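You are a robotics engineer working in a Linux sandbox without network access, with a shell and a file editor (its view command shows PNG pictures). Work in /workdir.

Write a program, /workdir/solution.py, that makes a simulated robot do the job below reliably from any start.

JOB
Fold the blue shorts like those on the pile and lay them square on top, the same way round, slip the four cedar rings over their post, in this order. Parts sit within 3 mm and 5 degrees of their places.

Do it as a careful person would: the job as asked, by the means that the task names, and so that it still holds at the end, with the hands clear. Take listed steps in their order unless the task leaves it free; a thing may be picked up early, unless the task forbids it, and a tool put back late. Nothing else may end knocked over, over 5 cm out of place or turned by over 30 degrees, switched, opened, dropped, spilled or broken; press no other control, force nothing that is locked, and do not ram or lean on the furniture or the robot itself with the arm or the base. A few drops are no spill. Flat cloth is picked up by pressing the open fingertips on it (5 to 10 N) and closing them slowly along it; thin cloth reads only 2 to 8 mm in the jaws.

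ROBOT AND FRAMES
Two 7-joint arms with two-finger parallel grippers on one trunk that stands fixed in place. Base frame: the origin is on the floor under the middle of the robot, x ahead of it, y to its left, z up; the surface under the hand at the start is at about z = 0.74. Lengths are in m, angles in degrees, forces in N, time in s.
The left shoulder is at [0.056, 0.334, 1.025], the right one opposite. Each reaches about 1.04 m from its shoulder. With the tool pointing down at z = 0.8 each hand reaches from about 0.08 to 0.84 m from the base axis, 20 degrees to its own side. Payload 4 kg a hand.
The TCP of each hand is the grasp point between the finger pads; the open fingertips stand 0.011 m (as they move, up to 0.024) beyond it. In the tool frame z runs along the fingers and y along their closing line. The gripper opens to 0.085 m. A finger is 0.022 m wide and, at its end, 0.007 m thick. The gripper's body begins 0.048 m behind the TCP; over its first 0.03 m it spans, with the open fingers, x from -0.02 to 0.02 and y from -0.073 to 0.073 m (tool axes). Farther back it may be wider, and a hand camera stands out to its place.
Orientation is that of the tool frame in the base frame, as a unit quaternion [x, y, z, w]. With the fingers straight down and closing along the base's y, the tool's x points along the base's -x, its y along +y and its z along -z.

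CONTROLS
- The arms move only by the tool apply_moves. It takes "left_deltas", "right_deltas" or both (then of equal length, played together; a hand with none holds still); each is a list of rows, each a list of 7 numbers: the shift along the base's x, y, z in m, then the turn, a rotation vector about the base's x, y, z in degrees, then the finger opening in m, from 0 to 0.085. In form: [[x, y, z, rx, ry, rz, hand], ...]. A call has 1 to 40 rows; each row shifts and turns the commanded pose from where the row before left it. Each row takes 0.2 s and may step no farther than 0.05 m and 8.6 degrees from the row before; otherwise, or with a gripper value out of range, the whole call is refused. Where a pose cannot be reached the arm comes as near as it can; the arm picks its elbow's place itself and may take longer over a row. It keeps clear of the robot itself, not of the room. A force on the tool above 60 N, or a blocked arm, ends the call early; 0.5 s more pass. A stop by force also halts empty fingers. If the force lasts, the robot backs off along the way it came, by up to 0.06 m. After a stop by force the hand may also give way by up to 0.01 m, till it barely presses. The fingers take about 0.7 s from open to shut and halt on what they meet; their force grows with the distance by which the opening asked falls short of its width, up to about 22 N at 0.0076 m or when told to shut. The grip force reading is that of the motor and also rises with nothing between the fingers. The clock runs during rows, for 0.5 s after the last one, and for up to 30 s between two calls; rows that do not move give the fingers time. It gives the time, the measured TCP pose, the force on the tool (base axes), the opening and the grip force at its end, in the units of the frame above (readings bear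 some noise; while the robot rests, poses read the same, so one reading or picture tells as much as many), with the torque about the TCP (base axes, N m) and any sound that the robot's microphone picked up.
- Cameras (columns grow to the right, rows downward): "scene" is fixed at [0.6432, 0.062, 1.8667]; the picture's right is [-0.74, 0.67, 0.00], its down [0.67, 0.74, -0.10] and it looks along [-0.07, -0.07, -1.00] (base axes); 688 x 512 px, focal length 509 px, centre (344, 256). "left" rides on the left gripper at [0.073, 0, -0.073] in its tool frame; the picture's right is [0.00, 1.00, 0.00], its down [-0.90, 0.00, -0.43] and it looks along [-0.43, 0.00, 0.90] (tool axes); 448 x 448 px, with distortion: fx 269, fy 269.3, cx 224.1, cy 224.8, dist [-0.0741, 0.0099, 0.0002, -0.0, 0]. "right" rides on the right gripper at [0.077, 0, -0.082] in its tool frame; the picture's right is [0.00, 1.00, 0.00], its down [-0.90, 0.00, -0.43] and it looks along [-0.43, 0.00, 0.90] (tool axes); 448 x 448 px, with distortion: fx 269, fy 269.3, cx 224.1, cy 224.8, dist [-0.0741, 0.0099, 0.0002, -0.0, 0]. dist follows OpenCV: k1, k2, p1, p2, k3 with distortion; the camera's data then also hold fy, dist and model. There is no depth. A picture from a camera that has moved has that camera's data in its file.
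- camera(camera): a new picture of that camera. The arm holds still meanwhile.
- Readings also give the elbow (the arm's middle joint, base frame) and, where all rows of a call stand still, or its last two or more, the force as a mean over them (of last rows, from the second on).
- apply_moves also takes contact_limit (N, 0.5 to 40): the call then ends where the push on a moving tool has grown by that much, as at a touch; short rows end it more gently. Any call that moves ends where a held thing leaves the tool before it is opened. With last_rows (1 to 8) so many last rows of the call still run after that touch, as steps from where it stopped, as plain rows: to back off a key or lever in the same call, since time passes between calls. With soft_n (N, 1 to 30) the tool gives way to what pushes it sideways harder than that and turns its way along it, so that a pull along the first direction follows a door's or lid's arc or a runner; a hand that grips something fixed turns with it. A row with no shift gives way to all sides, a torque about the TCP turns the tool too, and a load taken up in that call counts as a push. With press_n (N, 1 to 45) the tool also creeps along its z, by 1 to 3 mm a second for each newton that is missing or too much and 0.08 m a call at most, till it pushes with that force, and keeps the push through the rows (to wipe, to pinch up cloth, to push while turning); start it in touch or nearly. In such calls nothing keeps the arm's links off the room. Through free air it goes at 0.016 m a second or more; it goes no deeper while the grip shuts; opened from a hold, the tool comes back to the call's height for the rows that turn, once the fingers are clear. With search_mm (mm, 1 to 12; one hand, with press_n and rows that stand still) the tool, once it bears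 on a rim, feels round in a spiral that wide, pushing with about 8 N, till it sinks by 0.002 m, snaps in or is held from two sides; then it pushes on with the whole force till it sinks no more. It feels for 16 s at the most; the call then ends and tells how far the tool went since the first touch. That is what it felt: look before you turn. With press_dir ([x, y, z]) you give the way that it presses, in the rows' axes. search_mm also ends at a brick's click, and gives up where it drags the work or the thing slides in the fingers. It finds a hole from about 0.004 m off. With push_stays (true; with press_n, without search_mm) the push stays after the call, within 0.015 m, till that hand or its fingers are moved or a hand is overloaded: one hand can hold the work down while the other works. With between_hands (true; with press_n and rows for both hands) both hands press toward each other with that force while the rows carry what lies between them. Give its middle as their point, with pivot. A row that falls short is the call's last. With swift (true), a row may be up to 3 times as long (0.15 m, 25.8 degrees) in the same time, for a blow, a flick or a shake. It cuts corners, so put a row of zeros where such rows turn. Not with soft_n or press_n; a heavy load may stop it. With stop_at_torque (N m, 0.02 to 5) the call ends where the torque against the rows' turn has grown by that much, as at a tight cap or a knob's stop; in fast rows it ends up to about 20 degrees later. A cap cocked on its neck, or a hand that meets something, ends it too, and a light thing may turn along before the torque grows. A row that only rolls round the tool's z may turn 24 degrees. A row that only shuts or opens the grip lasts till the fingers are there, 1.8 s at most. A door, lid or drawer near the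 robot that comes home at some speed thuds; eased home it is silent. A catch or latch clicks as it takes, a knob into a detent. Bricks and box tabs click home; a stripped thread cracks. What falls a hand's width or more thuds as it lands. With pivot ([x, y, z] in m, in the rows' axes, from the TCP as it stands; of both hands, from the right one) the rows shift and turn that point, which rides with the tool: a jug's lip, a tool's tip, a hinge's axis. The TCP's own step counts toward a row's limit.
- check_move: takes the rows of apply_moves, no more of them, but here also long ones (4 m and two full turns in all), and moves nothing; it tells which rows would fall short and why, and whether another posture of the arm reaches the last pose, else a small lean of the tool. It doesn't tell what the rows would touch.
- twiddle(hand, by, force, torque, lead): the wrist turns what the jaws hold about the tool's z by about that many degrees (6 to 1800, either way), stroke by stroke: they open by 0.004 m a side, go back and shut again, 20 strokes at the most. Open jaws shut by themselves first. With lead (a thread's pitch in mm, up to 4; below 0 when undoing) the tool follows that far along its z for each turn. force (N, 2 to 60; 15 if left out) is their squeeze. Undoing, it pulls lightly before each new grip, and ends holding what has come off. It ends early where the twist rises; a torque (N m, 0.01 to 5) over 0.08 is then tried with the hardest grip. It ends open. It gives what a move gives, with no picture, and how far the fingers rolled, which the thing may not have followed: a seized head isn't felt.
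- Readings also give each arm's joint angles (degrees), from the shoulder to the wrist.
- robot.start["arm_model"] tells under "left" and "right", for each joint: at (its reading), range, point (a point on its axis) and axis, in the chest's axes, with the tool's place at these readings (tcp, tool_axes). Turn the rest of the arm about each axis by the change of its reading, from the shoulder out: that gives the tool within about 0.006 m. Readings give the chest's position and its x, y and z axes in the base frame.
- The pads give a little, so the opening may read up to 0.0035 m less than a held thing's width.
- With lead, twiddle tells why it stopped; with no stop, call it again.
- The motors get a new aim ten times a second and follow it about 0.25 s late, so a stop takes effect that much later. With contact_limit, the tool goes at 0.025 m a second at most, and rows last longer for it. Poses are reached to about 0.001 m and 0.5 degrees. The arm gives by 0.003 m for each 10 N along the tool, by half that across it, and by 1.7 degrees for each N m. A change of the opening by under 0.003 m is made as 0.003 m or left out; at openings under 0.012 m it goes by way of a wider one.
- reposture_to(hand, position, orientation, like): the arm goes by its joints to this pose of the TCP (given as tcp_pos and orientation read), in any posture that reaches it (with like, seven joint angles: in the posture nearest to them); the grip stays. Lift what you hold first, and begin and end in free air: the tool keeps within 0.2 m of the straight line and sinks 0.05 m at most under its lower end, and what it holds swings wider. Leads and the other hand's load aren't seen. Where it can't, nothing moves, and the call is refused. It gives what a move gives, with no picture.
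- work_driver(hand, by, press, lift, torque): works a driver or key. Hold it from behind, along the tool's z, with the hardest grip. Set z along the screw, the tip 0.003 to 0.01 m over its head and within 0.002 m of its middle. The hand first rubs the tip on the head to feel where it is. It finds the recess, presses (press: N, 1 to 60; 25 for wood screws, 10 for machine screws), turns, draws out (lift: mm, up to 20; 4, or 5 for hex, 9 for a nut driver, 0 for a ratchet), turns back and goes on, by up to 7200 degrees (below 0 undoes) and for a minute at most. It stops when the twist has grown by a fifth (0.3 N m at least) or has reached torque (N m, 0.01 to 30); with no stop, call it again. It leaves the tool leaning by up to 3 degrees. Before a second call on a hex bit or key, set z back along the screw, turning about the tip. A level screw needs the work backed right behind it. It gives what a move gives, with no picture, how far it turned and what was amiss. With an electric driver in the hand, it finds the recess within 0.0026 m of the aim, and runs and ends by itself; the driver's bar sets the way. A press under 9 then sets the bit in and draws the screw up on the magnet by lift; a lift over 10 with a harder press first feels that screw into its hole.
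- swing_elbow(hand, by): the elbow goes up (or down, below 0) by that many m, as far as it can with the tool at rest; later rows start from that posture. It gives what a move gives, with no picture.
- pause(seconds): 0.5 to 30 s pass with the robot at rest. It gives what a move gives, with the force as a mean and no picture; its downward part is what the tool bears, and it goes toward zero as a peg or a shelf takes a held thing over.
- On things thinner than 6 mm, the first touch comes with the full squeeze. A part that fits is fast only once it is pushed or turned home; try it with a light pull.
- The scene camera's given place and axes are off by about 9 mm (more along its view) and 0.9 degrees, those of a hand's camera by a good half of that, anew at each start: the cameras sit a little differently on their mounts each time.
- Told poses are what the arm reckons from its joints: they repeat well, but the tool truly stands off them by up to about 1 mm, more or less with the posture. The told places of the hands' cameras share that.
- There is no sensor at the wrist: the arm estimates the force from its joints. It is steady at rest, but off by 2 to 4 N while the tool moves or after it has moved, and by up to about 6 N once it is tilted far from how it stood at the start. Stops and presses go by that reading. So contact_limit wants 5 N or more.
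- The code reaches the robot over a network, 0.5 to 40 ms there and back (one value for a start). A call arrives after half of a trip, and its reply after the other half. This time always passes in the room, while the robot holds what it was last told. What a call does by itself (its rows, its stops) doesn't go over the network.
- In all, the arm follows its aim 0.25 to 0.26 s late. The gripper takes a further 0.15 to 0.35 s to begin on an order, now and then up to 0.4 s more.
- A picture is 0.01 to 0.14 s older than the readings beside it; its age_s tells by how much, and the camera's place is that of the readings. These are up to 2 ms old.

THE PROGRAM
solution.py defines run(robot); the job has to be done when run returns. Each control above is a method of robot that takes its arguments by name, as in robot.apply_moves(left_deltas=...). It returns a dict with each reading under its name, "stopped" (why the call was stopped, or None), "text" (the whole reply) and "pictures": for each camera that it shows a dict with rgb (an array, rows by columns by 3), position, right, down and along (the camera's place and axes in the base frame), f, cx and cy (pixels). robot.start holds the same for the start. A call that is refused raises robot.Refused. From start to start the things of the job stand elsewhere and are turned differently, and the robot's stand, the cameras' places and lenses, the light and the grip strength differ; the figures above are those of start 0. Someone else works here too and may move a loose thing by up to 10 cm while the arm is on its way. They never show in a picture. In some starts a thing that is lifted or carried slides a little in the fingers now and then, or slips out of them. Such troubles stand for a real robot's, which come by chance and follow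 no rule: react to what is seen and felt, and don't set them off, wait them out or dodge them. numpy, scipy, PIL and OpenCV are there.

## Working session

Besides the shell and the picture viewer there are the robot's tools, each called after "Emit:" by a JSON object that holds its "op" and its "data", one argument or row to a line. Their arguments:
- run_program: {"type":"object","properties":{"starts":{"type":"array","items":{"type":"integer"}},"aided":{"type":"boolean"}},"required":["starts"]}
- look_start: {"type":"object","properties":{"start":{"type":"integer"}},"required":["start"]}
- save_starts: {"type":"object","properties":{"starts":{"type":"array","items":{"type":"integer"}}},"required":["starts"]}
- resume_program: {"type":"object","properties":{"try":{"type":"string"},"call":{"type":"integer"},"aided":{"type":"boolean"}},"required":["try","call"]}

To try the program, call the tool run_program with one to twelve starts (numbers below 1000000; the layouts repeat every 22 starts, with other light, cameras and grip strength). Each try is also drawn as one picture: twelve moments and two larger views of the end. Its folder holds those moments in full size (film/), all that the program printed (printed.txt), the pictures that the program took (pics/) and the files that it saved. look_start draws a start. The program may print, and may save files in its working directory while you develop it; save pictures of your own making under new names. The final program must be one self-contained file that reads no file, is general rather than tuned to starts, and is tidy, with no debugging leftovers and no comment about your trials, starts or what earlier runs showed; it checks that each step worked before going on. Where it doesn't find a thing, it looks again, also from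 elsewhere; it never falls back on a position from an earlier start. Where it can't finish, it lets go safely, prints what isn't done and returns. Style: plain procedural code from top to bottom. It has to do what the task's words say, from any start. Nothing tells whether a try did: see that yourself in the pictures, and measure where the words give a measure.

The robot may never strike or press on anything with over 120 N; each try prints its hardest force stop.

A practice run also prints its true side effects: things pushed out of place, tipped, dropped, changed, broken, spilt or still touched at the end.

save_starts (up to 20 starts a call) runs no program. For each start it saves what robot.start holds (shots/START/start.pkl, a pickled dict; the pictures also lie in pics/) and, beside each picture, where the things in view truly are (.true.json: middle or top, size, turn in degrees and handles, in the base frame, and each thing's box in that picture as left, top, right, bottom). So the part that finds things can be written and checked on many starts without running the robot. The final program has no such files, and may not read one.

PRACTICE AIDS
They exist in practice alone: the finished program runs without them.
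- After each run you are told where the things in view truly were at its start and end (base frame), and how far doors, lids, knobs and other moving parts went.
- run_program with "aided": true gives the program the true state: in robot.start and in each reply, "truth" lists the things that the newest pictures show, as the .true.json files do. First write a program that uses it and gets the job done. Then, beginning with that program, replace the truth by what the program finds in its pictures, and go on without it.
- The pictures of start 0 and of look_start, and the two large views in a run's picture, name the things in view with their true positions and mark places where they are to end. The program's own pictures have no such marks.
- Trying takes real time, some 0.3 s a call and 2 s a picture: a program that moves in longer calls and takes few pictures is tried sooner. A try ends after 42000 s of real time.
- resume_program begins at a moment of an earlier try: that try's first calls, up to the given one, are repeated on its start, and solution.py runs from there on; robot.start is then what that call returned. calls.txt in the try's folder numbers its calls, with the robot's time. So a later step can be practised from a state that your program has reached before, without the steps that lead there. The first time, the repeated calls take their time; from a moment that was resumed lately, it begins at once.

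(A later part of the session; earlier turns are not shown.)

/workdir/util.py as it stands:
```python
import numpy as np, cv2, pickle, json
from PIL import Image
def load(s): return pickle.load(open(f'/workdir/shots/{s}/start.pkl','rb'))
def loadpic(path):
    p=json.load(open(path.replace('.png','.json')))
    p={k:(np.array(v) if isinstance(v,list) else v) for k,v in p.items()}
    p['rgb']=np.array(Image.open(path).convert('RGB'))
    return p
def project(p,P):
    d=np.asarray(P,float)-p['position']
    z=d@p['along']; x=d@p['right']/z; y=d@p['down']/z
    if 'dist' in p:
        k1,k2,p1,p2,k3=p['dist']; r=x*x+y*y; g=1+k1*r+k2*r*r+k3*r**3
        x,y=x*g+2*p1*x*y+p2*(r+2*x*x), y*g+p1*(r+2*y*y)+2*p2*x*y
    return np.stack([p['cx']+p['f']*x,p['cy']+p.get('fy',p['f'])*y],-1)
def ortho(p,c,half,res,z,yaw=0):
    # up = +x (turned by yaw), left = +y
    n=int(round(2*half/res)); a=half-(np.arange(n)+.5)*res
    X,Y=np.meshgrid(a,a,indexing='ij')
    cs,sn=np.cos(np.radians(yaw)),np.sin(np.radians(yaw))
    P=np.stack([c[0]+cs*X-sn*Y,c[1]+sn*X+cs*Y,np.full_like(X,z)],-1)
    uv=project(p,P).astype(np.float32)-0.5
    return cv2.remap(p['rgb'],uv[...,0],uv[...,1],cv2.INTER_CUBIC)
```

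```bash
cd /workdir && cat src/f.py src/z.py src/d.py src/v1.py
```

```text
# ---------------------------------------------------------------- handling the cloth

WAIST_BITE, FOLD_BITE, FOLD_TILT, HANG_TILT, END_TILT = 0.035, 0.04, 12, 10, 50


def grip_level(hand, point, inward, tilt):
    """The level rotation for a grip at a point, leaning enough to reach it once tilted toward inward."""
    return level(hand, at(point, TABLE + 0.07) - WRIST * np.sin(np.radians(tilt)) * inward, inward)


def grip_way(hand, point, inward, opening, bite=0.0, tilt=0):
    """Waypoints that press the open fingertips on the cloth, and waypoints that close them.

    Without a bite both fingers close on the point. With one, the point is on the cloth's edge: the inner finger stays
    that far inside while the outer one sweeps along the table and gathers all layers.
    """
    tipping = turn(leftward(inward), -tilt)
    rotation = tipping * grip_level(hand, point, inward, tilt)

    def tcp(width):
        sweep = inward * (bite - width - 0.004) + tipping.apply(inward) * (width / 2 + 0.004) - 0.0015 * UP
        return at(point, TABLE + 0.001) + (sweep if bite else 0) - tip_offset(rotation, width)

    down = [(tcp(opening) + height * UP, rotation, opening, rows) for height, rows in ((0.05, 1), (0.008, 2), (0, 1))]
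    return down, [(tcp(width), rotation, width) for width in np.linspace(opening, 0.014, 4)[1:]] + [(None, None, 0.0)]


def hover(hand, p, rotation):
    above = at(p, TABLE + HOVER)
    return travel(hand, above, reaching(hand, above, rotation))


def holds(hand):
    return now["opening"][hand] == 0 and 0.0012 < gap(hand) < 0.032


def let_go(aways):
    """Open, and draw each hand off the cloth along its direction."""
    ways = {}
    for hand, away in aways.items():
        p, rotation = position(hand), orientation(hand)
        off, clear = p + 0.04 * away + 0.018 * UP, at(p + 0.05 * away, max(p[2] + 0.018, TABLE + HOVER))
        ways[hand] = [(None, None, min(gap(hand) + 0.028, OPEN)), (off, reaching(hand, off, rotation)),
                      (clear, reaching(hand, clear, rotation), OPEN)]
    move(ways)


def grip(ways):
    """Take the cloth with each hand along its waypoints. If any hand misses, all let go."""
    for hand in sorted(HANDS, key=lambda hand: hand == now["looked"], reverse=True):
        hover(hand, *ways[hand][0][0][:2]) if hand in ways else rest(hand)
    if move({hand: ways[hand][0] for hand in ways}) or all(position(hand)[2] < TABLE + 0.06 for hand in ways):
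        move({hand: ways[hand][1] for hand in ways})
    if all(holds(hand) for hand in ways):
        return True
    let_go({hand: np.zeros(3) for hand in ways})
    return False


def carry(ways):
    """Play waypoints with cloth in hand. After a stop, go on with the rest, so that the cloth still comes down gently."""
    whole = True
    while not move(ways) and any(holds(hand) for hand in ways):
        reached = np.argmin(sum(np.linalg.norm(np.array([p[0] for p in ways[hand]]) - position(hand), axis=1) for hand in ways))
        ways, whole = {hand: points[reached + 1:] for hand, points in ways.items()}, False
        if not all(ways.values()):
            break
    return whole and all(holds(hand) for hand in ways)


def within_reach(hand, p, toward):
    """The point, moved toward another until the arm can hold cloth there."""
    for q in np.linspace(p, at(toward, p[2]), 40):
        if 0.36 < span(q, shoulder(hand)) and np.linalg.norm(q - shoulder(hand)) < 1.015 and dot(q - now["table"][0], now["table"][1]) < 0.63:
            break
    return q


def lay(lead, plan, width, lengths):
    """Lift the cloth with both hands till it hangs free, then lower it on a slope so that it comes to lie flat behind them."""
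    _, place, forward = plan
    middle, line = (position("left") + position("right")) / 2, position("left") - position("right")
    first, last = (wrap(heading(v) - 90) + 90 for v in (line, SIDE[lead] * leftward(forward)))
    ends = {hand: place + SIDE[hand] * width / 2 * way(last) for hand in HANDS}
    run = max(lengths.values()) + 0.08
    run = min(span(within_reach(hand, ends[hand] - run * forward + lengths[hand] * UP, ends[hand]), ends[hand]) for hand in HANDS)
    stages = [(middle + part * (place - run * forward - middle), first + part * (last - first), width + part2 * (span(line, 0) - width), hang)
              for part, part2, hang in ((0, 1, 0.35), (0.15, 0.5, 0.8), (0.45, 0, 1), (0.75, 0, 1), (1, 0, 1))]
    stages += [(place - part * run * forward, last, width, hang) for part, hang in ((0.8, 0.83), (0.55, 0.56), (0.28, 0.28), (0, 0))]

    def waypoints(hand, lean):
        yaw = outward(hand, position(hand)) + wrap(yaw_of(orientation(hand)) - outward(hand, position(hand)))
        for centre, angle, apart, hang in stages:
            p = at(centre + SIDE[hand] * apart / 2 * way(angle), TABLE + 0.03 + hang * (lengths[hand] + 0.02))
            p = within_reach(hand, p, shoulder(hand) + 0.7 * way(outward(hand, p)))
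            out = outward(hand, p)
            rotation = reaching(hand, p, turn(way(out - 90), lean) * upright(out + np.clip(yaw + angle - first - out, -140, 140)))
            ground = TABLE + 0.006 + PILE_HEIGHT * (on_pile(p, 0.05) > 0)
            yield at(p, max(p[2], ground + hangs_below(rotation, 0.035))), rotation

    def tightness(ways):
        places = {hand: np.array([p for p, _ in ways[hand]]) for hand in HANDS}
        return over(crowding(places, {hand: np.array([r.apply(UP) for _, r in ways[hand]]) for hand in HANDS}), 0.02).sum()

    carry(min(({hand: list(waypoints(hand, lean)) for hand, lean in zip(HANDS, leans)}
               for leans in ((0, 0), (35, 0), (0, 35), (60, 0), (0, 60))), key=tightness))
    let_go({hand: unit(0.6 * forward + SIDE[hand] * way(last)) for hand in HANDS})
    now["shorts"] = np.array([place - 0.5 * max(lengths.values()) * forward])


def pinch_way(hand, point, closing, opening):
    """A pinch that closes along the given direction if the arm can manage that, else as near to it as it can."""
    easiest = wrap(2 * (outward(hand, point) + 90 - heading(closing))) / 2
    for part in np.linspace(0, 1, 10):
        inward = way(heading(closing) + part * easiest)
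        if lean_of(level(hand, at(point, TABLE + 0.05), inward)) < 56 and strain(hand, point, inward) < 0.015:
            break
    return grip_way(hand, point, inward, opening)


def drag(point, goal):
    """Pull the shorts over the table by one corner."""
    hand = nearest(point, goal)
    if grip({hand: pinch_way(hand, point, unit(at(goal - point)), 0.05)}):
        points = [at(p, TABLE + z) for p, z in ((point, 0.08), (goal, 0.07), (goal, 0.045))]
        carry({hand: [(p, reaching(hand, p, upright(yaw_of(orientation(hand))))) for p in points]})
        let_go({hand: unit(at(goal - point))})


def taking_cost(points):
    return 8 * sum(strain(hand, points[hand]) for hand in HANDS) + 4 * crowding({h: at(points[h], TABLE + 0.03) for h in HANDS})


def fetch(points):
    """If a hand can't reach its point, drag that point nearer with the other hand."""
    hand = max(HANDS, key=lambda hand: strain(hand, points[hand]))
    if strain(hand, points[hand]) < 0.025:
        return False
    spots = on_table(np.arange(0.06, 0.5, 0.02)[:, None], np.arange(-0.4, 0.5, 0.02)).reshape(-1, 3)
    cost = 10 * (over(span(spots, shoulder(hand)), 0.92) + strain(other(hand), spots) + on_pile(spots, 0.08)) + span(spots, points[hand])
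    drag(points[hand], spots[cost.argmin()])
    return True


def open_out(view, tries):
    """Hang the shorts from two corners that lie far apart, and lay them down again. Later tries take other corners."""
    found = corners(view)
    found = found if len(found) > 2 else (view["edge"] + 0.024 * inwards(view["edge"]))[::60]
    pairs = [min(({"left": a, "right": b}, {"left": b, "right": a}), key=taking_cost) for k, a in enumerate(found) for b in found[:k]]
    pairs.sort(key=lambda pair: 0.1 * taking_cost(pair) - min(span(*pair.values()), 0.5))
    points = pairs[tries // 2 % 3 % len(pairs)]
    if fetch(points):
        return
    width = np.clip(span(*points.values()), 0.26, 0.42)
    plans = {lead: plan_opening(lead, width) for lead in HANDS}
    lead = min(HANDS, key=lambda hand: plans[hand][0])
    if grip({hand: pinch_way(hand, points[hand], way(outward(hand, points[hand]) + 90), 0.05) for hand in HANDS}):
        lay(lead, plans[lead], width, dict.fromkeys(HANDS, 0.44))


def spread(view, halves):
    """Hang the shorts from both ends of the waistband and lay them flat, the same face up.

    Where the band's end is tucked under, only the upper layer is taken, a little way in, so that the tuck falls out.
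    """
    picks, width = [], -0.02
    for sense, half in zip((1, -1), halves):
        whole = len(half) * CELL > 0.43 * WAIST
        k = max(len(half) - (11 if whole else 21), 14)
        along = unit(half[min(k + 3, len(half) - 1)] - half[max(k - 14, 0)]) if len(half) > 14 else unit(half[-1] - half[0])
        picks.append((half[min(k, len(half) - 1)] + (0.017 if whole else 0.028) * sense * leftward(along), along, 0.04))
        width += k * CELL
    options = []
    for lead in HANDS:
        points = {lead: picks[0][0], other(lead): picks[1][0]}
        plan = plan_spreading(lead, heading(points["left"] - points["right"]))
        options.append((taking_cost(points) + plan[0], lead, points, plan))
    _, lead, points, plan = min(options, key=lambda option: option[0])
    if not fetch(points) and grip({lead: pinch_way(lead, *picks[0]), other(lead): pinch_way(other(lead), *picks[1])}):
        lay(lead, plan, np.clip(width, 0.2, 0.295), dict.fromkeys(HANDS, 0.44))


def halve(middle, legs):
    """Fold the flat shorts lengthwise: hang them from their middle line and lay them down sideways."""
    down = unit(at((legs[0] + legs[1]) / 2 - middle))
    tips = [corner - 0.022 * down + side * 0.02 * leftward(down) for corner, side in zip(legs, (1, -1))]
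    across = unit(at(tips[1] - tips[0]))
    across = across if span(*tips) > 0.04 and abs(across @ down) < 0.45 else -leftward(down)
    lead = min(HANDS, key=lambda hand: halving_cost(hand, middle, tips[0]) + now["halving"][hand][0])
    hand, hems = other(lead), (tips[0] + tips[1]) / 2
    if halving_cost(lead, middle, hems) > 0.5:
        return False
    if span(*tips) > OPEN + 0.004:
        hems = tips[1] - across * OPEN / 2
        press, _ = grip_way(hand, tips[0], across, OPEN, OPEN, 6)
        slid, _ = grip_way(hand, tips[1] - across * OPEN, across, OPEN, OPEN, 6)
        hover(hand, *press[0][:2])
        move({hand: press + [(*slid[-1][:3], 3), slid[0]]})
    opening = np.clip(span(*tips), 0.06, OPEN)
    if grip({lead: grip_way(lead, middle, down, WAIST_BITE + 0.02, WAIST_BITE, 3), hand: grip_way(hand, hems, across, opening)}):
        lay(lead, now["halving"][lead], span(position("left"), position("right")) - 0.004, {lead: 0.19, hand: 0.25})
    return True


def edge_pose(hand, tip, rotation, inward, tilt):
    """The pose that holds the cloth's edge at tip, with the fingers tilted toward inward."""
    rotation = turn(leftward(inward), -tilt) * rotation
    rotation = reaching(hand, tip - 0.02 * rotation.apply(UP), rotation)
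    p = tip - tip_length(0.01) * rotation.apply(UP)
    return at(p, max(p[2], TABLE + 0.002 + hangs_below(rotation, 0.04))), rotation


def fold_across(view, origin, ahead):
    """Turn the waist half over onto the legs, till it reaches past the hems as on the pile."""
    waist = leave(view, origin + 0.1 * ahead - 0.09 * leftward(ahead), -ahead)
    hem = leave(view, origin + 0.3 * ahead - 0.14 * leftward(ahead), ahead)
    run = (hem - waist) @ ahead + 0.07 - 2 * WAIST_BITE
    start = at(waist + WAIST_BITE * ahead, TABLE + 0.008)
    hand = min(HANDS, key=lambda hand: flip_cost(hand, waist, start + run * ahead))
    if not grip({hand: grip_way(hand, waist, ahead, WAIST_BITE + 0.02, WAIST_BITE, 6)}):
        return
    rotation = grip_level(hand, waist, ahead, 6)
    parts = np.array([0.05, 0.2, 0.35, 0.5, 0.65, 0.8, 0.93, 1])
    heights = 0.45 * run * (1 - abs(2 * parts - 1) ** 1.3) ** (1 / 1.3)
    carry({hand: [edge_pose(hand, start + part * run * ahead + height * UP, rotation, ahead, 6 - 46 * part)
                  for part, height in zip(parts, heights)]})
    let_go({hand: ahead})
    now["shorts"] = np.array([start + 0.75 * run * ahead])


def stack(view, origin, inward):
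    """Take the folded shorts by the middle of their cross fold and lay them on the pile from its far edge to its near one."""
    corner, ahead = now["pile"]
    fold = leave(view, origin + 0.1 * inward - 0.132 * leftward(inward), -inward)
    hand = min(HANDS, key=lambda hand: stack_cost(hand, fold, inward))
    if not grip({hand: grip_way(hand, fold, inward, FOLD_BITE + 0.02, FOLD_BITE, FOLD_TILT)}):
        return False
    rotation = grip_level(hand, fold, inward, FOLD_TILT)
    goal = corner + FOLD_BITE * ahead - 0.132 * leftward(ahead) + (PILE_HEIGHT + 0.012) * UP
    roll = wrap(yaw_of(rotation) + heading(ahead) - heading(inward) - outward(hand, goal))
    roll += wrap(outward(hand, goal) - outward(hand, fold)) - wrap(yaw_of(rotation) - outward(hand, fold))
    hang = FOLDED_LENGTH - FOLD_BITE + 0.015
    lifted, above = at(fold + 0.13 * inward, goal[2] + hang), goal + 0.12 * ahead + hang * UP
    stages = [(at(fold + 0.06 * inward, TABLE + 0.1), 0, FOLD_TILT), (lifted, 0, HANG_TILT)]
    stages += [(lifted + part * (above - lifted), part, HANG_TILT) for part in (0.33, 0.67, 1)]
    stages += [(goal + (hang + 0.02) * ahead + hang * UP, 1, HANG_TILT)]
    stages += [(goal + part * (hang + 0.02) * ahead + height * hang * UP, 1, END_TILT + part * (HANG_TILT - END_TILT))
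               for part, height in ((0.8, 0.8), (0.55, 0.5), (0.3, 0.24), (0.12, 0.07), (0, 0))]
    points = []
    for tip, part, tilt in stages:
        turned, along = turn(UP, part * roll) * rotation, turn(UP, part * roll).apply(inward)
        if part == 1:
            tilt += lean_needed(hand, tip, turn(leftward(along), -tilt) * turned, -leftward(along), int(95 - tilt))
        points.append(edge_pose(hand, tip, turned, along, tilt))
    done = carry({hand: points[:6]}) and carry({hand: points[6:]})
    let_go({hand: -ahead})
    return done


def find_shorts(height, thickness):
    """Look at the shorts where they should be, or else search the table."""
    view = look(now["shorts"].mean(0), height, thickness)
    if view is None:
        places = [p for p in find_blue(scan()) if on_pile(p, 0) == 0]
        view = look(places[0]) if places else None
    if view:
        now["shorts"] = view["edge"]
    return view


def find_pile():
    """Look again where the pile lies."""
    view = look(placed(FOLDED, *now["pile"]).mean(0), 0.42, PILE_HEIGHT - 0.004, pile=True)
    origin, ahead, misfit = fit_shape(view, FOLDED, [heading(now["pile"][1])]) if view else (None, None, 1)
    if misfit < 0.02:
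        now["pile"] = origin, ahead


def fold_shorts():
    """Work the shorts from a heap to the pile. Each step is judged by the next look, and a bad one is undone."""
    now["halving"] = {hand: plan_halving(hand) for hand in HANDS}
    now["spreading"] = {hand: plan_spreading(hand) for hand in HANDS}
    folds = tries = 0
    for step in range(STEPS):
        view = find_shorts(*((0.55, 0.005), (0.48, 0.008), (0.42, 0.012))[folds])
        if view is None:
            return False
        if folds == 2:
            find_pile()
            origin, ahead, misfit = fit_shape(view, FOLDED, range(0, 360, 45))
            if misfit < 0.08:
                if stack(view, origin, ahead):
                    return True
                continue
        if folds >= 1:
            origin, ahead, misfit = fit_shape(view, HALVED, range(0, 360, 45))
            if misfit < 0.07:
                fold_across(view, origin, ahead)
                folds = 2
                continue
        waist = find_waist(view)
        legs = waist and find_legs(view, *waist[:2])
        folds = 0
        if legs and halve(waist[0], legs):
            folds = 1
        elif waist and sum(map(len, waist[2])) * CELL > 0.24:
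            spread(view, waist[2])
        else:
            open_out(view, tries)
            tries += 1
    return False


# ---------------------------------------------------------------- the job

def run(robot):
    begin(robot)
    if not survey():
        print("Not done: the shorts, the pile, the post or the rings were not found; nothing was moved.")
    else:
        make_room()
        if not fold_shorts():
            print("Not done: the shorts do not lie folded on the pile.")
        if not return_post():
            print("Not done: the post is not back in its place.")
        if not thread_rings():
            print("Not done: not all four rings are on the post.")
    for hand in HANDS:
        rise(hand)
    for hand in HANDS:
        rest(hand)


# ---------------------------------------------------------------- dev
import time, os, pickle, traceback
T0 = time.time()
def fmt(x):
    if isinstance(x, (np.ndarray, float, np.floating)): return np.round(np.asarray(x, float), 3).tolist()
    if isinstance(x, (tuple, list)): return [fmt(y) for y in x]
    if isinstance(x, dict): return '<view>' if 'mask' in x else '<pic>' if 'rgb' in x else {k: fmt(v) for k, v in x.items()}
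    if isinstance(x, Rotation): return 'R'
    return x
def log(*a):
    with open("log.txt", "a") as f: print(*[fmt(x) for x in a], file=f)
def note(tag, *hands):
    r = now["reading"]
    extra = [l for l in r['text'].split('\n') if l and not l.startswith(('stops so far', 'left_', 'right_', 'chest', 'time_s')) and 'allow a turn' not in l]
    log(f"   {tag} t={r['time_s']} real={time.time()-T0:.0f}", *[f"{h[0]}:{np.round(r[h+'_tcp_pos'],3).tolist()} lean{lean_of(orientation(h)):.0f} F{r[h+'_force']} g{r[h+'_finger_gap']}" for h in hands], extra or '')
_move, _travel = move, travel
def move(ways, **k):
    ok = _move(ways, **k); note('move' if ok else 'MOVE!', *ways); return ok
def travel(hand, p, rotation):
    ok = _travel(hand, p, rotation)
    if not ok: note('TRAVEL!', hand); log('   wanted', p)
    return ok
def photo(hand):
    r = now["robot"].camera(camera=hand); now["looked"] = hand; now["n"] = now.get("n", 0) + 1
    p = dict(r["pictures"][hand], camera=hand, gap=gap(hand))
    for t in r.get("truth") or []:
        if t["name"] == "blue shorts": now["true"] = t
    pickle.dump(dict(pic=p, truth=r.get("truth"), mount=now["mount"][hand], t=now["reading"]["time_s"]), open(f"s{now['n']:03d}.pkl", "wb"))
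    return p
def scene(tag):
    r = now["robot"].camera(camera="scene"); now["n"] = now.get("n", 0) + 1
    pickle.dump(dict(pic=dict(r["pictures"]["scene"], camera="scene"), truth=r.get("truth"), t=now["reading"]["time_s"]), open(f"s{now['n']:03d}_{tag}.pkl", "wb"))
_look = look
def look(*a, **k):
    v = _look(*a, **k); now["v"] = now.get("v", 0) + 1
    log("VIEW", now["v"], "pic", now["n"], v and v["area"], {k: now.get("true", {}).get(k) for k in ("own_corners", "neck", "top_z", "lies_open")})
    if v: np.savez_compressed(f"v{now['v']:02d}.npz", origin=v["points"][0, 0], rgb=np.clip(v["rgb"], 0, 255).astype(np.uint8), mask=v["mask"])
    return v
def traced(name, args=True, result=True):
    f = globals()[name]
    def g(*a, **k):
        if args: log(">", name, f"real={time.time()-T0:.0f}", *(a if args is True else args(*a)))
        r = f(*a, **k)
        if result: log("<", name, r if result is True else result(r))
        return r
    globals()[name] = g
for n in ("calibrate", "shift", "thread", "lay", "halve", "stack", "fold_across", "open_out", "drag", "make_room", "return_post", "thread_rings"): traced(n)
for n in ("fit_shape", "find_legs", "find_table", "list_things", "plan_halving", "plan_spreading", "grip", "spot", "fold_shorts"): traced(n, False)
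traced("find_waist", False, lambda r: r and (r[0], r[1], [len(h) * CELL for h in r[2]]))
traced("spread", lambda *a: (), False)
_survey = survey
def survey():
    ok = _survey(); log("SURVEY", ok, now["mount"], now.get("pile")); pickle.dump({k: now.get(k) for k in ("table", "pile", "mount", "things")}, open("world.pkl", "wb")); return ok
_carry = carry
def carry(ways):
    ok = _carry(ways)
    if len(ways) == 1: scene("carry")
    return ok
START = int(("x_start0" + os.getcwd()).split("start")[-1].split("_")[0].split("/")[0])
_fold_shorts = fold_shorts
def fold_shorts():
    try: return _fold_shorts()
    except Exception: log(traceback.format_exc()); print("EXC"); return False
_run = run
def run(robot):
    try: _run(robot)
    except Exception: log(traceback.format_exc()); print("EXC")
STEPS = 8
FOLD_BITE, FOLD_TILT, HANG_TILT, END_TILT = [(.04, 12, 10, 50), (.05, 10, 10, 50), (.04, 20, 55, 55), (.03, 15, 0, 45)][{0:0,1:1,2:2,3:3,6:0,8:1,9:2,11:3,14:0,15:1,17:2,20:3}.get(START % 22, 0)]
_stack = stack
def stack(*a):
    ok = _stack(*a)
    c = placed(FOLDED, *now["pile"]).mean(0); look(c, .42, .04, pile=True); glance(nearest(c), c, .3, 60); scene("end")
    return True
```

```bash
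cd /workdir && cat jit.py cloth.py world.py
```

```text
# tiny tracing code generator: 4-float vectors and ints living in one arena
import numpy as np,mmap,ctypes,struct
from contextlib import contextmanager
ARENA=np.zeros(40<<20,np.uint8); BASE=ARENA.ctypes.data; top=[(-BASE)%64]; code=bytearray(); regs=[None]*16; turn=[0]; consts={}
def take(n): o=top[0]; top[0]+=(n+15)//16*16; return o
def array(n,k=4,dtype=np.float32): o=take(n*k*4); return ARENA[o:o+n*k*4].view(dtype).reshape(n,k)
def off(a): return a.ctypes.data-BASE
def mem(reg,d,idx=False): return bytes([0x80|(reg&7)<<3|4,0x0B] if idx else [0x80|(reg&7)<<3|3])+struct.pack('<i',d)
def vex(op,dst,s1,rm,mp=1,pp=0,imm=None):
    r=isinstance(rm,int); code.extend([0xC4,(0 if dst>7 else 0x80)|0x40|(0 if r and rm>7 else 0x20)|mp,(~s1&15)<<3|pp,op])
    code.extend(bytes([0xC0|(dst&7)<<3|rm&7]) if r else mem(dst,*rm)); imm is None or code.append(imm)
def fresh(s):
    turn[0]=(turn[0]+1)%16; regs[turn[0]]=s; return turn[0]
def where(v): return regs.index(v.s) if v.s in regs else (v.s,)
def inreg(v):
    w=where(v)
    if isinstance(w,int): return w
    r=fresh(v.s); vex(0x10,r,0,w); return r
def val(x):
    if isinstance(x,F): return x
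    k=tuple(np.broadcast_to(np.float32(x),4).tolist())
    if k not in consts: a=array(1); a[0]=k; consts[k]=off(a)
    return F(consts[k])
def result(op,s1,rm,**k): s=take(16); r=fresh(s); vex(op,r,s1,rm,**k); vex(0x11,r,0,(s,)); return F(s)
def two(op,a,b,**k): a,b=val(a),val(b); r=inreg(a); return result(op,r,where(b),**k)
class F:
    def __init__(s,slot): s.s=slot
    def __neg__(s): return 0-s
    def __lt__(s,o): return ('f',val(o),s)
    def __gt__(s,o): return ('f',s,val(o))
    def lane(s,k): return two(0xC6,s,s,imm=k*0x55)
for n,op in dict(add=0x58,mul=0x59,sub=0x5C,truediv=0x5E).items():
    setattr(F,f'__{n}__',lambda a,b,op=op:two(op,a,b)); setattr(F,f'__r{n}__',lambda a,b,op=op:two(op,b,a))
fmin=lambda a,b:two(0x5D,a,b); fmax=lambda a,b:two(0x5F,a,b); sqrt=lambda a:result(0x51,0,where(a))
dot=lambda a,b:two(0x40,a,b,mp=3,pp=1,imm=0x7F); dot4=lambda a,b:two(0x40,a,b,mp=3,pp=1,imm=0xFF); yzx=lambda a:two(0xC6,a,a,imm=0xC9)
def cross(a,b): return yzx(a*yzx(b)-yzx(a)*b)
def sign(a): return two(0x56,two(0x54,a,-0.0*np.ones(4) if 0 else NEG),1.0)
_n=array(1); _n[:]=-0.0; NEG=F(off(_n))
class I:
    def __init__(s,slot=None): s.s=take(16) if slot is None else slot
    def inc(s): code.extend(b'\xff'+mem(0,s.s))
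    def set(s,o): code.extend(b'\xb8'+struct.pack('<i',o) if isinstance(o,int) else b'\x8b'+mem(0,o.s)); code.extend(b'\x89'+mem(0,s.s)); return s
    def ne(s,o): return ('ne',s,o)
    def __lt__(s,o): return ('lt',s,o)
def addr(a,i,k):
    if isinstance(i,int): return (off(a)+i*a.strides[0]+4*k,)
    code.extend(b'\x69'+mem(1,i.s)+struct.pack('<i',a.strides[0])); return (off(a)+4*k,True)
def ld(a,i,k=0): return result(0x10,0,addr(a,i,k))
def lds(a,i,k): return result(0x18,0,addr(a,i,k),mp=2,pp=1)
def st(a,i,v,k=0): r=inreg(val(v)); vex(0x11,r,0,addr(a,i,k))
def ldi(a,i,k): o=I(); m=addr(a,i,k); code.extend(b'\x8b'+mem(0,*m)+b'\x89'+mem(0,o.s)); return o
def sti(a,i,k,v): m=addr(a,i,k); code.extend(b'\x8b'+mem(0,v.s)+b'\x89'+mem(0,*m))
def allge(a,b): return ('all',a,b)
def unless(c):
    kind,a,b=c
    if kind=='f': r=inreg(a); vex(0x2E,r,0,where(b)); j=0x86
    elif kind=='all': m=two(0xC2,a,b,imm=1); vex(0x50,0,0,inreg(m)); code.extend(b'\x85\xc0'); j=0x85
    else: code.extend(b'\x8b'+mem(0,a.s)+(b'\x3d'+struct.pack('<i',b) if isinstance(b,int) else b'\x3b'+mem(0,b.s))); j=0x84 if kind=='ne' else 0x8D
    code.extend([0x0F,j,0,0,0,0]); return len(code)
def land(*ps):
    for p in ps: code[p-4:p]=struct.pack('<i',len(code)-p)
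    regs[:]=[None]*16
@contextmanager
def If(*cs):
    ps=[unless(c) for c in cs]; yield; land(*ps)
def Loop(lo,hi):
    i=I().set(lo); land(); head=len(code); p=unless(i<hi); yield i
    i.inc(); code.extend(b'\xe9'+struct.pack('<i',head-len(code)-5)); land(p)
def kernel(f):
    code[:]=b'\x53\x48\x89\xfb'; land(); f(); code.extend(b'\x5b\xc3'); m=mmap.mmap(-1,len(code),prot=7); m.write(bytes(code))
    fn=ctypes.CFUNCTYPE(None,ctypes.c_void_p)(ctypes.addressof(ctypes.c_char.from_buffer(m))); return lambda m=m: fn(BASE)
# my own rough cloth model (position-based), for screening moves
import numpy as np,cv2
from jit import *
def mesh(layers,rows=19,cols=10):
    xs=np.linspace(0,.46,rows); kc=int(np.argmin(abs(xs-.28))); ids={}; uv=[]; T=[]; panel=[]; lay=[]
    def vid(L,side,r,c):
        seam=c==cols-1 or (c==0 and r>=kc); key=(0 if seam else L,0 if c==0 and r<=kc else side,r,c)
        if key not in ids:
            ids[key]=len(uv); a=np.interp(xs[r],[xs[kc],.46],[0,.03]); b=np.interp(xs[r],[0,.04,.15,.26,.46],[.178,.186,.24,.27,.285]); uv.append((xs[r],side*(a+(b-a)*c/(cols-1)))); lay.append((layers-1)/2 if seam else L)
        return ids[key]
    for L in range(layers):
        for side in (1,-1):
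            for r in range(rows-1):
                for c in range(cols-1):
                    q=[vid(L,side,r+a,c+b) for a,b in ((0,0),(1,0),(1,1),(0,1))]; q=q if (r+c)%2 else q[1:]+q[:1]
                    T+=[(q[0],q[1],q[2]),(q[0],q[2],q[3])]; panel+=[L,L]
    return np.array(uv),np.array(lay),np.array(T),np.array(panel)
M=3000; X,P,V=array(M),array(M),array(M); EI,EF=array(3*M,2,np.int32),array(3*M,1); BI,BF=array(3*M,4,np.int32),array(3*M,8); CM=60000
CI,CF=array(CM,4,np.int32),array(CM,12); AI,AF=array(400,4,np.int32),array(400,12); BOX=array(3,20); PAR=array(1,12); CNT=array(1,12,np.int32)
SI,SB,TI,TB=array(3*M,4,np.int32),array(3*M,8),array(3*M,8,np.int32),array(3*M,8)
nV,nE,nB,nC,nA,nS,nT=[I(off(CNT)+4*k) for k in range(7)]; par=lambda k:lds(PAR,0,k)  # dt,h,mu_cloth,damp,margin,squash
@kernel
def substeps():
  for _ in Loop(0,nS):
    dt=par(0); g=dt*(0,0,-9.81,0); damp=par(3)
    for i in Loop(0,nV): x=ld(X,i); st(P,i,x); st(X,i,x+(ld(V,i)*damp+g)*dt)
    for e in Loop(0,nB):
        ix=[ldi(BI,e,k) for k in range(4)]; x=[ld(X,i) for i in ix]; w=[lds(BF,e,k) for k in range(4)]; c=(x[0]*w[0]+x[1]*w[1]+(x[2]*w[2]+x[3]*w[3]))*lds(BF,e,4)
        for i,a,b in zip(ix,x,w): st(X,i,a-c*b)
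    for e in Loop(0,nA):
        ix=[ldi(AI,e,k) for k in range(3)]; x=[ld(X,i) for i in ix]; w=[lds(AF,e,k) for k in range(3)]; t=ld(AF,e,4)+ld(AF,e,8); st(AF,e,t,4); c=(t-x[0]*w[0]-x[1]*w[1]-x[2]*w[2])*lds(AF,e,3)
        for i,a,b in zip(ix,x,w): st(X,i,a+c*b)
    sq=par(5)
    for e in Loop(0,nE):
        i,j=ldi(EI,e,0),ldi(EI,e,1); a,b=ld(X,i),ld(X,j); d=b-a; k=.5-.5*lds(EF,e,0)/sqrt(dot(d,d)+1e-12); c=d*fmax(k,k*sq); st(X,i,a+c); st(X,j,b-c)
    mu=par(2)
    for e in Loop(0,nC):
        ix=[ldi(CI,e,k) for k in range(4)]; x=[ld(X,i) for i in ix]; w=[lds(CF,e,k) for k in range(4)]; n=ld(CF,e,4); d=x[0]*w[0]+x[1]*w[1]+(x[2]*w[2]+x[3]*w[3]); depth=par(1)-dot(d,n)
        with If(depth>0):
            depth=fmin(depth,.0003); t=d-(ld(P,ix[0])*w[0]+ld(P,ix[1])*w[1]+(ld(P,ix[2])*w[2]+ld(P,ix[3])*w[3])); t=t-n*dot(t,n)
            c=(n*depth-t*fmin(1,mu*depth/sqrt(dot(t,t)+1e-18)))*lds(CF,e,8)
            for i,a,b in zip(ix,x,w): st(X,i,a+c*b)
    for i in Loop(0,nV):
        for b in range(3):
            x=ld(X,i); d=x-ld(BOX,b,0); ax,ay=ld(BOX,b,4),ld(BOX,b,8); q=dot(d,ax)*(1,0,0,0)+dot(d,ay)*(0,1,0,0)+d*(0,0,1,0); hf=ld(BOX,b,12); q=q-fmax(fmin(q,hf),-hf); dd=dot(q,q); r=lds(BOX,b,16)
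            with If(dd<r*r):
                l=sqrt(dd+1e-14); n=(q.lane(0)*ax+q.lane(1)*ay+q*(0,0,1,0))/l; depth=r-l; t=x-ld(P,i); t=t-n*dot(t,n); st(X,i,x+n*depth-t*fmin(1,lds(BOX,b,17)*depth/sqrt(dot(t,t)+1e-18)))
        st(V,i,(ld(X,i)-ld(P,i))/dt)
def contact(ix,w,n,d):
    dist=dot(d,n); s=sign(dist)
    with If(dist*s<par(1)+par(4),nC<CM):
        for k in range(4): sti(CI,nC,k,ix[k])
        st(CF,nC,w); st(CF,nC,n*s,4); st(CF,nC,1/dot4(w,w),8); nC.inc()
def pairs(f):
    for t in Loop(0,nT):
        lo,hi=ld(TB,t,0),ld(TB,t,4)
        for s in Loop(ldi(TI,t,4),ldi(TI,t,5)):
            with If(allge(fmin(hi-ld(SB,s,0),ld(SB,s,4)-lo),val(0))): f(t,s)
@kernel
@(lambda f:lambda:pairs(f))
def find_vt(t,s):
    ix=[ldi(SI,s,0)]+[ldi(TI,t,k) for k in range(3)]
    with If(*[ix[0].ne(j) for j in ix[1:]]):
        p,a,b,c=[ld(X,i) for i in ix]; u,v,d=b-a,c-a,p-a; n=cross(u,v); nn=dot(n,n)+1e-20; wb=dot(cross(d,v),n)/nn; wc=dot(cross(u,d),n)/nn; wa=1-wb-wc
        with If(fmin(wa,fmin(wb,wc))>-.06): contact(ix,(1,0,0,0)-wa*(0,1,0,0)-wb*(0,0,1,0)-wc*(0,0,0,1),n/sqrt(nn),d)
@kernel
@(lambda f:lambda:pairs(f))
def find_ee(t,s):
    ix=[ldi(SI,s,0),ldi(SI,s,1),ldi(TI,t,0),ldi(TI,t,1)]
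    with If(*[i.ne(j) for i in ix[:2] for j in ix[2:]]):
        p,q,a,b=[ld(X,i) for i in ix]; u,v,d=q-p,b-a,p-a; n=cross(u,v); nn=dot(n,n)
        with If(nn>dot(u,u)*dot(v,v)*.02):
            e=-dot(cross(d,v),n)/nn; f=-dot(cross(d,u),n)/nn
            with If(fmin(fmin(e,1-e),fmin(f,1-f))>.0): contact(ix,(1,0,-1,0)+e*(-1,1,0,0)+f*(0,0,1,-1),n/sqrt(nn),d)
class Cloth:
    def __init__(s,layers=2,bend=.02,h=.0022,mu=.5,mu_table=.6,mu_pile=.7,drag=3,dt=.001,squash=1.,rows=19,cols=10,every=8):
        s.uv,s.lay,s.T,s.panel=mesh(layers,rows,cols); s.n=len(s.uv); s.dt,s.h,s.every,s.mus=dt,h,every,(mu_table,mu_pile,mu_pile); adj={}
        for t,L in zip(s.T,s.panel):
            for k in range(3): adj.setdefault((*sorted((t[k],t[k-1])),L),[]).append(t[k-2])
        s.E=np.array(sorted({k[:2] for k in adj})); s.E=s.E[np.random.RandomState(0).permutation(len(s.E))]; EI[:len(s.E)]=s.E; s.rest=EF[:len(s.E),0]=np.linalg.norm(s.uv[s.E[:,0]]-s.uv[s.E[:,1]],axis=1)
        B=np.array([(*k[:2],*o) for k,o in adj.items() if len(o)==2]); B=B[np.random.RandomState(0).permutation(len(B))]; a,b,c,d=s.uv[B].transpose(1,0,2); cr=lambda u,v:abs(u[:,0]*v[:,1]-u[:,1]*v[:,0]); cot=lambda u,v:(u*v).sum(1)/cr(u,v)
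        c1,c2,c3,c4=cot(b-a,c-a),cot(b-a,d-a),cot(a-b,c-b),cot(a-b,d-b); K=np.c_[c3+c4,c1+c2,-c1-c3,-c2-c4]; area=(cr(b-a,c-a)+cr(b-a,d-a))/2
        k=bend**3*9.81/area/(.213*layers/s.n); BI[:len(B)]=B; BF[:len(B),:4]=K; BF[:len(B),4]=1/((K*K).sum(1)+1/(k*dt*dt))
        CNT[0,:7]=s.n,len(s.E),len(B),0,0,every,0; PAR[0,:6]=dt,h,mu,1-drag*dt,.004,squash; s.x,s.v=X[:s.n,:3],V[:s.n,:3]; s.v[:]=0; s.grips={}
        for b in range(3): s.box(b,(9,9,0),(1,0,0),(.1,.1,.1))
        s.box(0,(0,0,.64),(1,0,0),(3,3,.1))
    def box(s,b,c,ax,half,r=.006): BOX[b,:3]=c; BOX[b,4:7]=ax; BOX[b,8:11]=-ax[1],ax[0],0; BOX[b,12:15]=np.array(half)-r; BOX[b,16:18]=r+s.h/2,s.mus[b]
    def flat(s,o,down): down=np.asarray(down,float); s.x[:]=np.r_[o[:2],.74]+s.uv[:,:1]*down+s.uv[:,1:]*np.cross([0,0,1],down); s.x[:,2]+=s.h*(.5+s.lay); s.v[:]=0
    def detect(s):
        CNT[0,3]=0; x=X[:s.n]; vr=s.v-s.v.mean(0); PAR[0,4]=mg=np.clip(1.5*np.sqrt((vr*vr).sum(1).max())*s.dt*s.every,.001,.008); r=(s.h+mg)*np.float32([1,1,1,0]); ax=np.ptp(s.x,axis=0).argmax()
        o=np.argsort(x[:,ax]); SI[:s.n,0]=o; SB[:s.n,:4]=SB[:s.n,4:]=xo=x[o]; a,b,c=x[s.T.T]; n=len(s.T); TI[:n,:3]=s.T; TB[:n,:4]=lo=np.minimum(np.minimum(a,b),c)-r; TB[:n,4:]=hi=np.maximum(np.maximum(a,b),c)+r
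        TI[:n,4]=np.searchsorted(xo[:,ax],lo[:,ax]); TI[:n,5]=np.searchsorted(xo[:,ax],hi[:,ax]); CNT[0,6]=n; find_vt()
        a,b=x[s.E.T]; lo,hi=np.minimum(a,b)-r/2,np.maximum(a,b)+r/2; o=np.argsort(lo[:,ax]); n=len(o); lo,hi=lo[o],hi[o]; SI[:n,:2]=TI[:n,:2]=s.E[o]; SB[:n,:4]=TB[:n,:4]=lo; SB[:n,4:]=TB[:n,4:]=hi
        TI[:n,4]=np.arange(1,n+1); TI[:n,5]=np.searchsorted(lo[:,ax],hi[:,ax]); CNT[0,6]=n; find_ee()
    def under(s,p):
        """(triangle, weights, height) of every layer over a point of the plane, bottom first"""
        a,b,c=s.x[s.T.T].astype(float); u,v,d=b-a,c-a,np.asarray(p)[:2]-a[:,:2]; cr=lambda u,v:u[:,0]*v[:,1]-u[:,1]*v[:,0]; D=cr(u,v)+1e-15; w=np.c_[0*D,cr(d,v)/D,cr(u,d)/D]; w[:,0]=1-w.sum(1)
        return sorted([(k,w[k],w[k]@s.x[s.T[k],2]) for k in np.nonzero(w.min(1)>=0)[0]],key=lambda h:h[2])
    def at(s,k,w): return w@s.x[s.T[k]]
    def step(s,att=()):
        """att: (triangle, weights, from, to) for each held point"""
        s.detect(); n=CNT[0,4]=len(att)
        if n: k,w,a,b=map(np.array,zip(*att)); AI[:n,:3]=s.T[k]; AF[:n,:3]=w; AF[:n,3]=.8/(w*w).sum(1); AF[:n,4:7]=a; AF[:n,8:11]=(b-a)/s.every
        substeps()
    def settle(s,t=1.5):
        for k in range(int(t/s.dt/s.every)):
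            s.step()
            if k>10 and np.percentile(abs(s.v),99)<.004: break
    def draw(s,im,proj,eye,x=None):
        """z-buffer-free painter's picture with seams; proj maps points to pixels"""
        x=s.x.astype(float) if x is None else x
        if not hasattr(s,'sub'):
            W=np.array([[[1,0,0],[.5,.5,0],[.5,0,.5]],[[.5,.5,0],[0,1,0],[0,.5,.5]],[[.5,0,.5],[0,.5,.5],[0,0,1]],[[.5,.5,0],[0,.5,.5],[.5,0,.5]]]); s.sub=np.einsum('aij,bjk->abik',W,W).reshape(16,3,3)
            s.suv=np.einsum('aij,tjk->taik',s.sub,s.uv[s.T]).reshape(-1,3,2)
        q=np.einsum('aij,tjk->taik',s.sub,x[s.T]).reshape(-1,3,3); px=proj(q.reshape(-1,3)).reshape(-1,3,2); H,Wd=im.shape[:2]
        n=np.cross(x[s.T[:,1]]-x[s.T[:,0]],x[s.T[:,2]]-x[s.T[:,0]]); n/=np.linalg.norm(n,axis=1,keepdims=True)+1e-12; dep=np.linalg.norm(q-eye,axis=-1); ids=np.full((H,Wd),-1,np.int32); pi=np.round(px*8).astype(np.int32)
        for k in np.argsort(-dep.mean(1)): cv2.fillConvexPoly(ids,pi[k],int(k),8,3)
        yy,xx=np.nonzero(ids>=0); k=ids[yy,xx]; a=px[k]; u,v,d=a[:,1]-a[:,0],a[:,2]-a[:,0],np.c_[xx,yy]-a[:,0]; cr=lambda u,v:u[:,0]*v[:,1]-u[:,1]*v[:,0]; D=cr(u,v)+1e-9; w=np.clip(np.c_[0*D,cr(d,v)/D,cr(u,d)/D],-1,2); w[:,0]=1-w.sum(1)
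        uv=(w[...,None]*s.suv[k]).sum(1); nn=n[k//16]; nn*=np.sign(((eye-q[k,0])*nn).sum(1))[:,None]; sh=.5+.5*np.clip(nn@[.3,.25,.92],0,1); z=np.full((H,Wd),.74,np.float32); z[yy,xx]=(w*q[k,:,2]).sum(1)
        sh*=np.clip(1-35*np.maximum(cv2.GaussianBlur(z,(0,0),2.5)-z,0)[yy,xx],.55,1); line=lambda d:np.exp(-(d/.002)**2)
        sh*=1-.22*np.maximum.reduce([line(uv[:,0]-.04),line(uv[:,1])*(uv[:,0]<.28),.6*line(uv[:,0]-.44)]); im[yy,xx]=(sh[:,None]*[75,100,165]).astype(np.uint8); return im
    def top(s,c=None,half=.33,size=220,x=None):
        x=s.x.astype(float) if x is None else x; c=(x.min(0)+x.max(0))/2 if c is None else np.asarray(c); k=size/2/half; im=np.zeros((size,size,3),np.uint8)+np.uint8([215,205,185])
        return s.draw(im,lambda p:size/2-k*(p[:,1::-1]-c[1::-1]),np.r_[c[:2],50],x)
if __name__=='__main__':
    import time; c=Cloth(); c.flat((.5,0),(1,0,0)); t=time.time(); c.settle(); print(c.n,CNT[0,:6],time.time()-t,c.x[:,2].min(),c.x[:,2].max())
    A=[(k,w,c.at(k,w)) for k,w,_ in c.under((.52,.15))]; ims=[c.top()]; t=time.time(); f=lambda j:np.array([.1,-.2,.25])*j*.008
    for j in range(250): c.step([(k,w,p+f(j),p+f(j+1)) for k,w,p in A])
    print(time.time()-t,CNT[0,3],(np.linalg.norm(c.x[c.E[:,0]]-c.x[c.E[:,1]],axis=1)/c.rest).max()); ims.append(c.top()); t=time.time(); c.settle(2); print(time.time()-t,CNT[0,3],c.x[:,2].max(),abs(c.v).max()); t=time.time(); ims.append(c.top()); print(time.time()-t); cv2.imwrite('v/a.png',np.hstack(ims)[...,::-1])
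# a drawn stand-in world, for dry runs of the whole program
import sys,os,pickle,json,glob,importlib.util,time,numpy as np,cv2
from scipy.spatial.transform import Rotation as Rot
from fake import Fake,module,truth0
from util import loadpic,ortho
TAB={0:(0,.43),1:(0,.46),2:(44,.56),3:(-45,.516),4:(0,.416),6:(0,.42),7:(44,.52),8:(0,.42),9:(0,.46),10:(-45,.504),11:(0,.42),13:(45,.568),14:(45,.5),15:(0,.42),16:(0,.42),17:(0,.42),19:(0,.42),20:(-45,.516),21:(0,.42)}
PILES=pickle.load(open('/workdir/piles.pkl','rb'))
def sprite(run,k,origin,hd,flip=False):
    p=loadpic(sorted(glob.glob(f'/workdir/runs/{run}/pics/*scene.png'))[k]); im=ortho(p,origin,.6,.002,.745,hd); f=im.astype(float)
    m=((f[...,2]-f[...,0])/(f.sum(-1)+20)>.08).astype(np.uint8); n,l,st,_=cv2.connectedComponentsWithStats(cv2.morphologyEx(m,cv2.MORPH_OPEN,np.ones((7,7)))); m=l==1+st[1:,4].argmax() if k>1 else l==l[300,300]
    return (im[:,::-1],m[:,::-1]) if flip else (im,m)
SPR={'heap':sprite('015_start11',1,(.687,-.011),0),'open':sprite('015_start231',3,(.53,0),180),'flat':sprite('015_start11',5,(.745,-.12),-90)}
class World(Fake):
    def __init__(s,st,m):
        super().__init__(st); s.m=m; T=truth0(st); a,d=TAB[st]; s.A=m.way(a); s.L=m.leftward(s.A); heap=m.at(np.array([t for t in T if t['name']=='blue shorts'][0]['centre']))
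        s.O=s.A*d+s.L*(heap@s.L); s.cloth=('heap',heap,s.A); s.pile=(m.at(np.r_[PILES[st][0][:2],0]),m.way(PILES[st][1])); s.rings=[]
        for t in T:
            if t['name']=='ring post': s.post=m.at(np.array(t['centre']),.7475)
            if t['name']=='cedar ring' and all(m.span(np.array(t['centre']),r)>.01 for r in s.rings): s.rings.append(m.at(np.array(t['centre']),.7475))
        for u,v in ((.06,-.3),(.07,.5),(.45,.3),(.06,-.55)):
            p=m.at(s.O+s.A*u+s.L*v,.7475)
            if len(s.rings)<4 and all(m.span(p,r)>.1 for r in s.rings+[s.post]): s.rings.append(p)
        s.held={}; s.warn={}; s.op={'left':.085,'right':.085}; s.pics=0
        s.mount={h:np.random.RandomState(st+k).randn(6)*[.003,.003,.012,.006,.006,.006] for k,h in enumerate(m.HANDS)}
        u,v=np.meshgrid(np.arange(448)+.5,np.arange(448)+.5); p=s.start['pictures']['left']; s.rays={}
        for h in m.HANDS:
            p=s.start['pictures'][h]; K=np.array([[p['f'],0,p['cx']],[0,p['fy'],p['cy']],[0,0,1]]); xy=cv2.undistortPoints(np.dstack([u,v]).reshape(-1,1,2),K,np.array(p['dist'])).reshape(448,448,2); s.rays[h]=np.dstack([xy,np.ones((448,448))])
    def pose(s,h): return np.array(s.r[h+'_tcp_pos']),Rot.from_quat(s.r[h+'_orientation'])
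    def flag(s,kind,v):
        who=[f.function for f in __import__('inspect').stack(0) if f.function in ('open_out','spread','halve','fold_across','stack','shift','thread','calibrate','look','scan','drag')][-1:]
        k=(kind,*who); s.warn[k]=round(max(s.warn.get(k,0),float(v)),3)
        if kind!='j7': s.m.log('WARN',k,float(v),*[(s.pose(h)[0],round(s.m.lean_of(s.pose(h)[1])),round(s.m.yaw_of(s.pose(h)[1]))) for h in s.m.HANDS])
    def check(s):
        m=s.m; pts={}
        for h in m.HANDS:
            p,R=s.pose(h); sl=m.slack(h,p,R); z=R.apply(m.UP)
            if sl<-.008: s.flag('reach',-sl)
            low=.74-(p[2]-m.hangs_below(R,s.op[h]))
            if low>.006 and m.depth_in(p,s.O,s.A,(0,.72),(-.8,.8)): s.flag('low',low)
            if (p-s.O)@s.A>.65: s.flag('wall',(p-s.O)@s.A)
            if abs(m.posture(h,p,R)[6])>165: s.flag('j7',abs(m.posture(h,p,R)[6]))
            w=p-.3095*z; e=m.shoulder(h)+m.elbow_for(w-m.shoulder(h)); pts[h]=np.vstack([np.linspace(p-.03*z,w,6),np.linspace(w,e,5)])
        d=np.linalg.norm(pts['left'][:,None]-pts['right'],axis=-1).min()
        if d<.15: s.flag('close',.15-d)
    def apply_moves(s,left_deltas=None,right_deltas=None,**kw):
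        m=s.m; D={h:d for h,d in (('left',left_deltas),('right',right_deltas)) if d}; assert len({len(d) for d in D.values()})==1 and len(list(D.values())[0])<=40
        for k in range(len(list(D.values())[0])):
            t=s.r['time_s']; Fake.apply_moves(s,**{h+'_deltas':[d[k]] for h,d in D.items()}); s.r['time_s']=t+.2
            for h,d in D.items():
                p,R=s.pose(h); g=s.op[h]=d[k][6]
                if h in s.held:
                    o,off,w=s.held[h]
                    if o is not None: o[:]=p+R.apply(off)
                    if g>w+.003: del s.held[h]
                else:
                    for o,w,z in [(r,.042,0) for r in s.rings]+[(s.post,.011,.055)]:
                        if g<w and np.linalg.norm(o+z*m.UP-p)<.03: s.held[h]=(o,R.inv().apply(o-p),w)
                    if g<.006 and h not in s.held: s.held[h]=(None,0,.006)
                s.r[h+'_finger_gap']=s.held[h][2] if h in s.held else g
            s.check()
        s.r['time_s']=round(s.r['time_s']+.5,1); return s.r
    def reposture_to(s,**k):
        r=Fake.reposture_to(s,**k); s.check(); return r
    def camera(s,camera):
        m=s.m; pic=dict(s.start['pictures'][camera]); s.pics+=1
        if camera!='scene':
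            p,R=s.pose(camera); ax=R.apply([[0,1,0],[-.9018,0,-.432],[-.432,0,.9018]]); pic.update(position=p+R.apply([.075,0,-.078]),right=ax[0],down=ax[1],along=ax[2])
            eye,ax=m.mounted(dict(pic,camera=camera),s.mount[camera]); ray=(s.rays[camera]@ax).astype(np.float32); ray[...,2]=np.minimum(ray[...,2],-.01)
            hit=lambda z: eye+ray*((z-eye[2])/ray[...,2:]); im=np.zeros((448,448,3),np.uint8)+np.uint8([110,112,115]); P=hit(.74)
            im[m.depth_in(P,s.O,s.A,(0,.72),(-.8,.8))>0]=(215,205,185)
            def poly(shape,o,a,zs):
                if eye[2]<.8: return
                for z in zs:
                    Q=m.at(m.placed(m.evenly(shape,.01),m.at(o),a),z); c=(Q-eye)@ax.T
                    if c[:,2].min()<.03 or abs(c[:,:2]/c[:,2:]).max()>2: continue
                    uv=cv2.projectPoints(c,np.zeros(3),np.zeros(3),np.array([[pic['f'],0,pic['cx']],[0,pic['fy'],pic['cy']],[0,0,1]]),np.array(pic['dist']))[0]-.5
                    cv2.fillPoly(im,[np.round(uv*16).astype(np.int32)],col,cv2.LINE_AA,4)
            col=(75,100,160); poly(m.FOLDED,*s.pile,(.74,.755,.77)); kind,o,a=s.cloth
            if kind in SPR:
                P=hit(.745); mx,my=(300-((P-o)@m.leftward(a))/.002-.5).astype(np.float32),(300-((P-o)@a)/.002-.5).astype(np.float32)
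                k=cv2.remap(SPR[kind][1].astype(np.uint8),mx,my,cv2.INTER_NEAREST)>0; im[k]=cv2.remap(np.ascontiguousarray(SPR[kind][0]),mx,my,cv2.INTER_LINEAR)[k]
            elif kind!='none': poly(getattr(m,kind),o,a,(.74,.748))
            circ=m.way(np.arange(0,360,10))[:,:2]; col=(205,150,80); poly(circ*.042,s.post,s.A,s.post[2]+np.linspace(-.0075,.0075,4))
            for r in s.rings: col=(160,70,50); poly(circ*.021,r,s.A,r[2]+np.linspace(-.0075,.0075,4))
            pic['rgb']=cv2.GaussianBlur(im,(0,0),.5)
        return {'pictures':{camera:pic},'text':'','stopped':None}
if __name__=='__main__':
  for st in map(int,sys.argv[1:]):
    d=f'/tmp/x_start{st}'; os.system(f'rm -rf {d}'); os.makedirs(d); os.chdir(d); m=module(); w=World(st,m); t=time.time(); out=[]
    def wrap(name,after):
        f=getattr(m,name)
        def g(*a):
            r=f(*a); after(*a); return r
        setattr(m,name,g)
    def laid(lead,plan,width,lengths):
        c,p,f=plan; p=m.at(p); kind='HALVED' if min(lengths.values())<.3 else {'heap':'open'}.get(w.cloth[0],'flat')
        w.cloth=(kind,p+f*.01+m.leftward(f)*.23,-m.leftward(f)) if kind=='HALVED' else (kind,p,f)
        out.append(f"{kind}:{lead[0]} c{c:.2f} u{(p-w.O)@w.A:.2f} v{(p-w.O)@w.L:.2f} h{m.wrap(m.heading(f)-m.heading(w.A)):.0f}")
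    wrap('lay',laid); wrap('fold_across',lambda v,o,a:setattr(w,'cloth',('FOLDED',o+a*.265,a))); wrap('stack',lambda *a:setattr(w,'cloth',('none',0,0)))
    wrap('drag',lambda p,g:(out.append('drag'),setattr(w,'cloth',(w.cloth[0],w.cloth[1]+m.at(g-p),w.cloth[2]))))
    m.run(w)
    print(st,*out,sep=' | '); print('   ',w.warn,'rings',[round(float(m.span(r,w.post))*1000,1) for r in w.rings],'pile',np.round(m.span(m.now['pile'][0],w.pile[0]),4),f"t={w.r['time_s']} pics={w.pics} cpu={time.time()-t:.0f}",flush=True)
```

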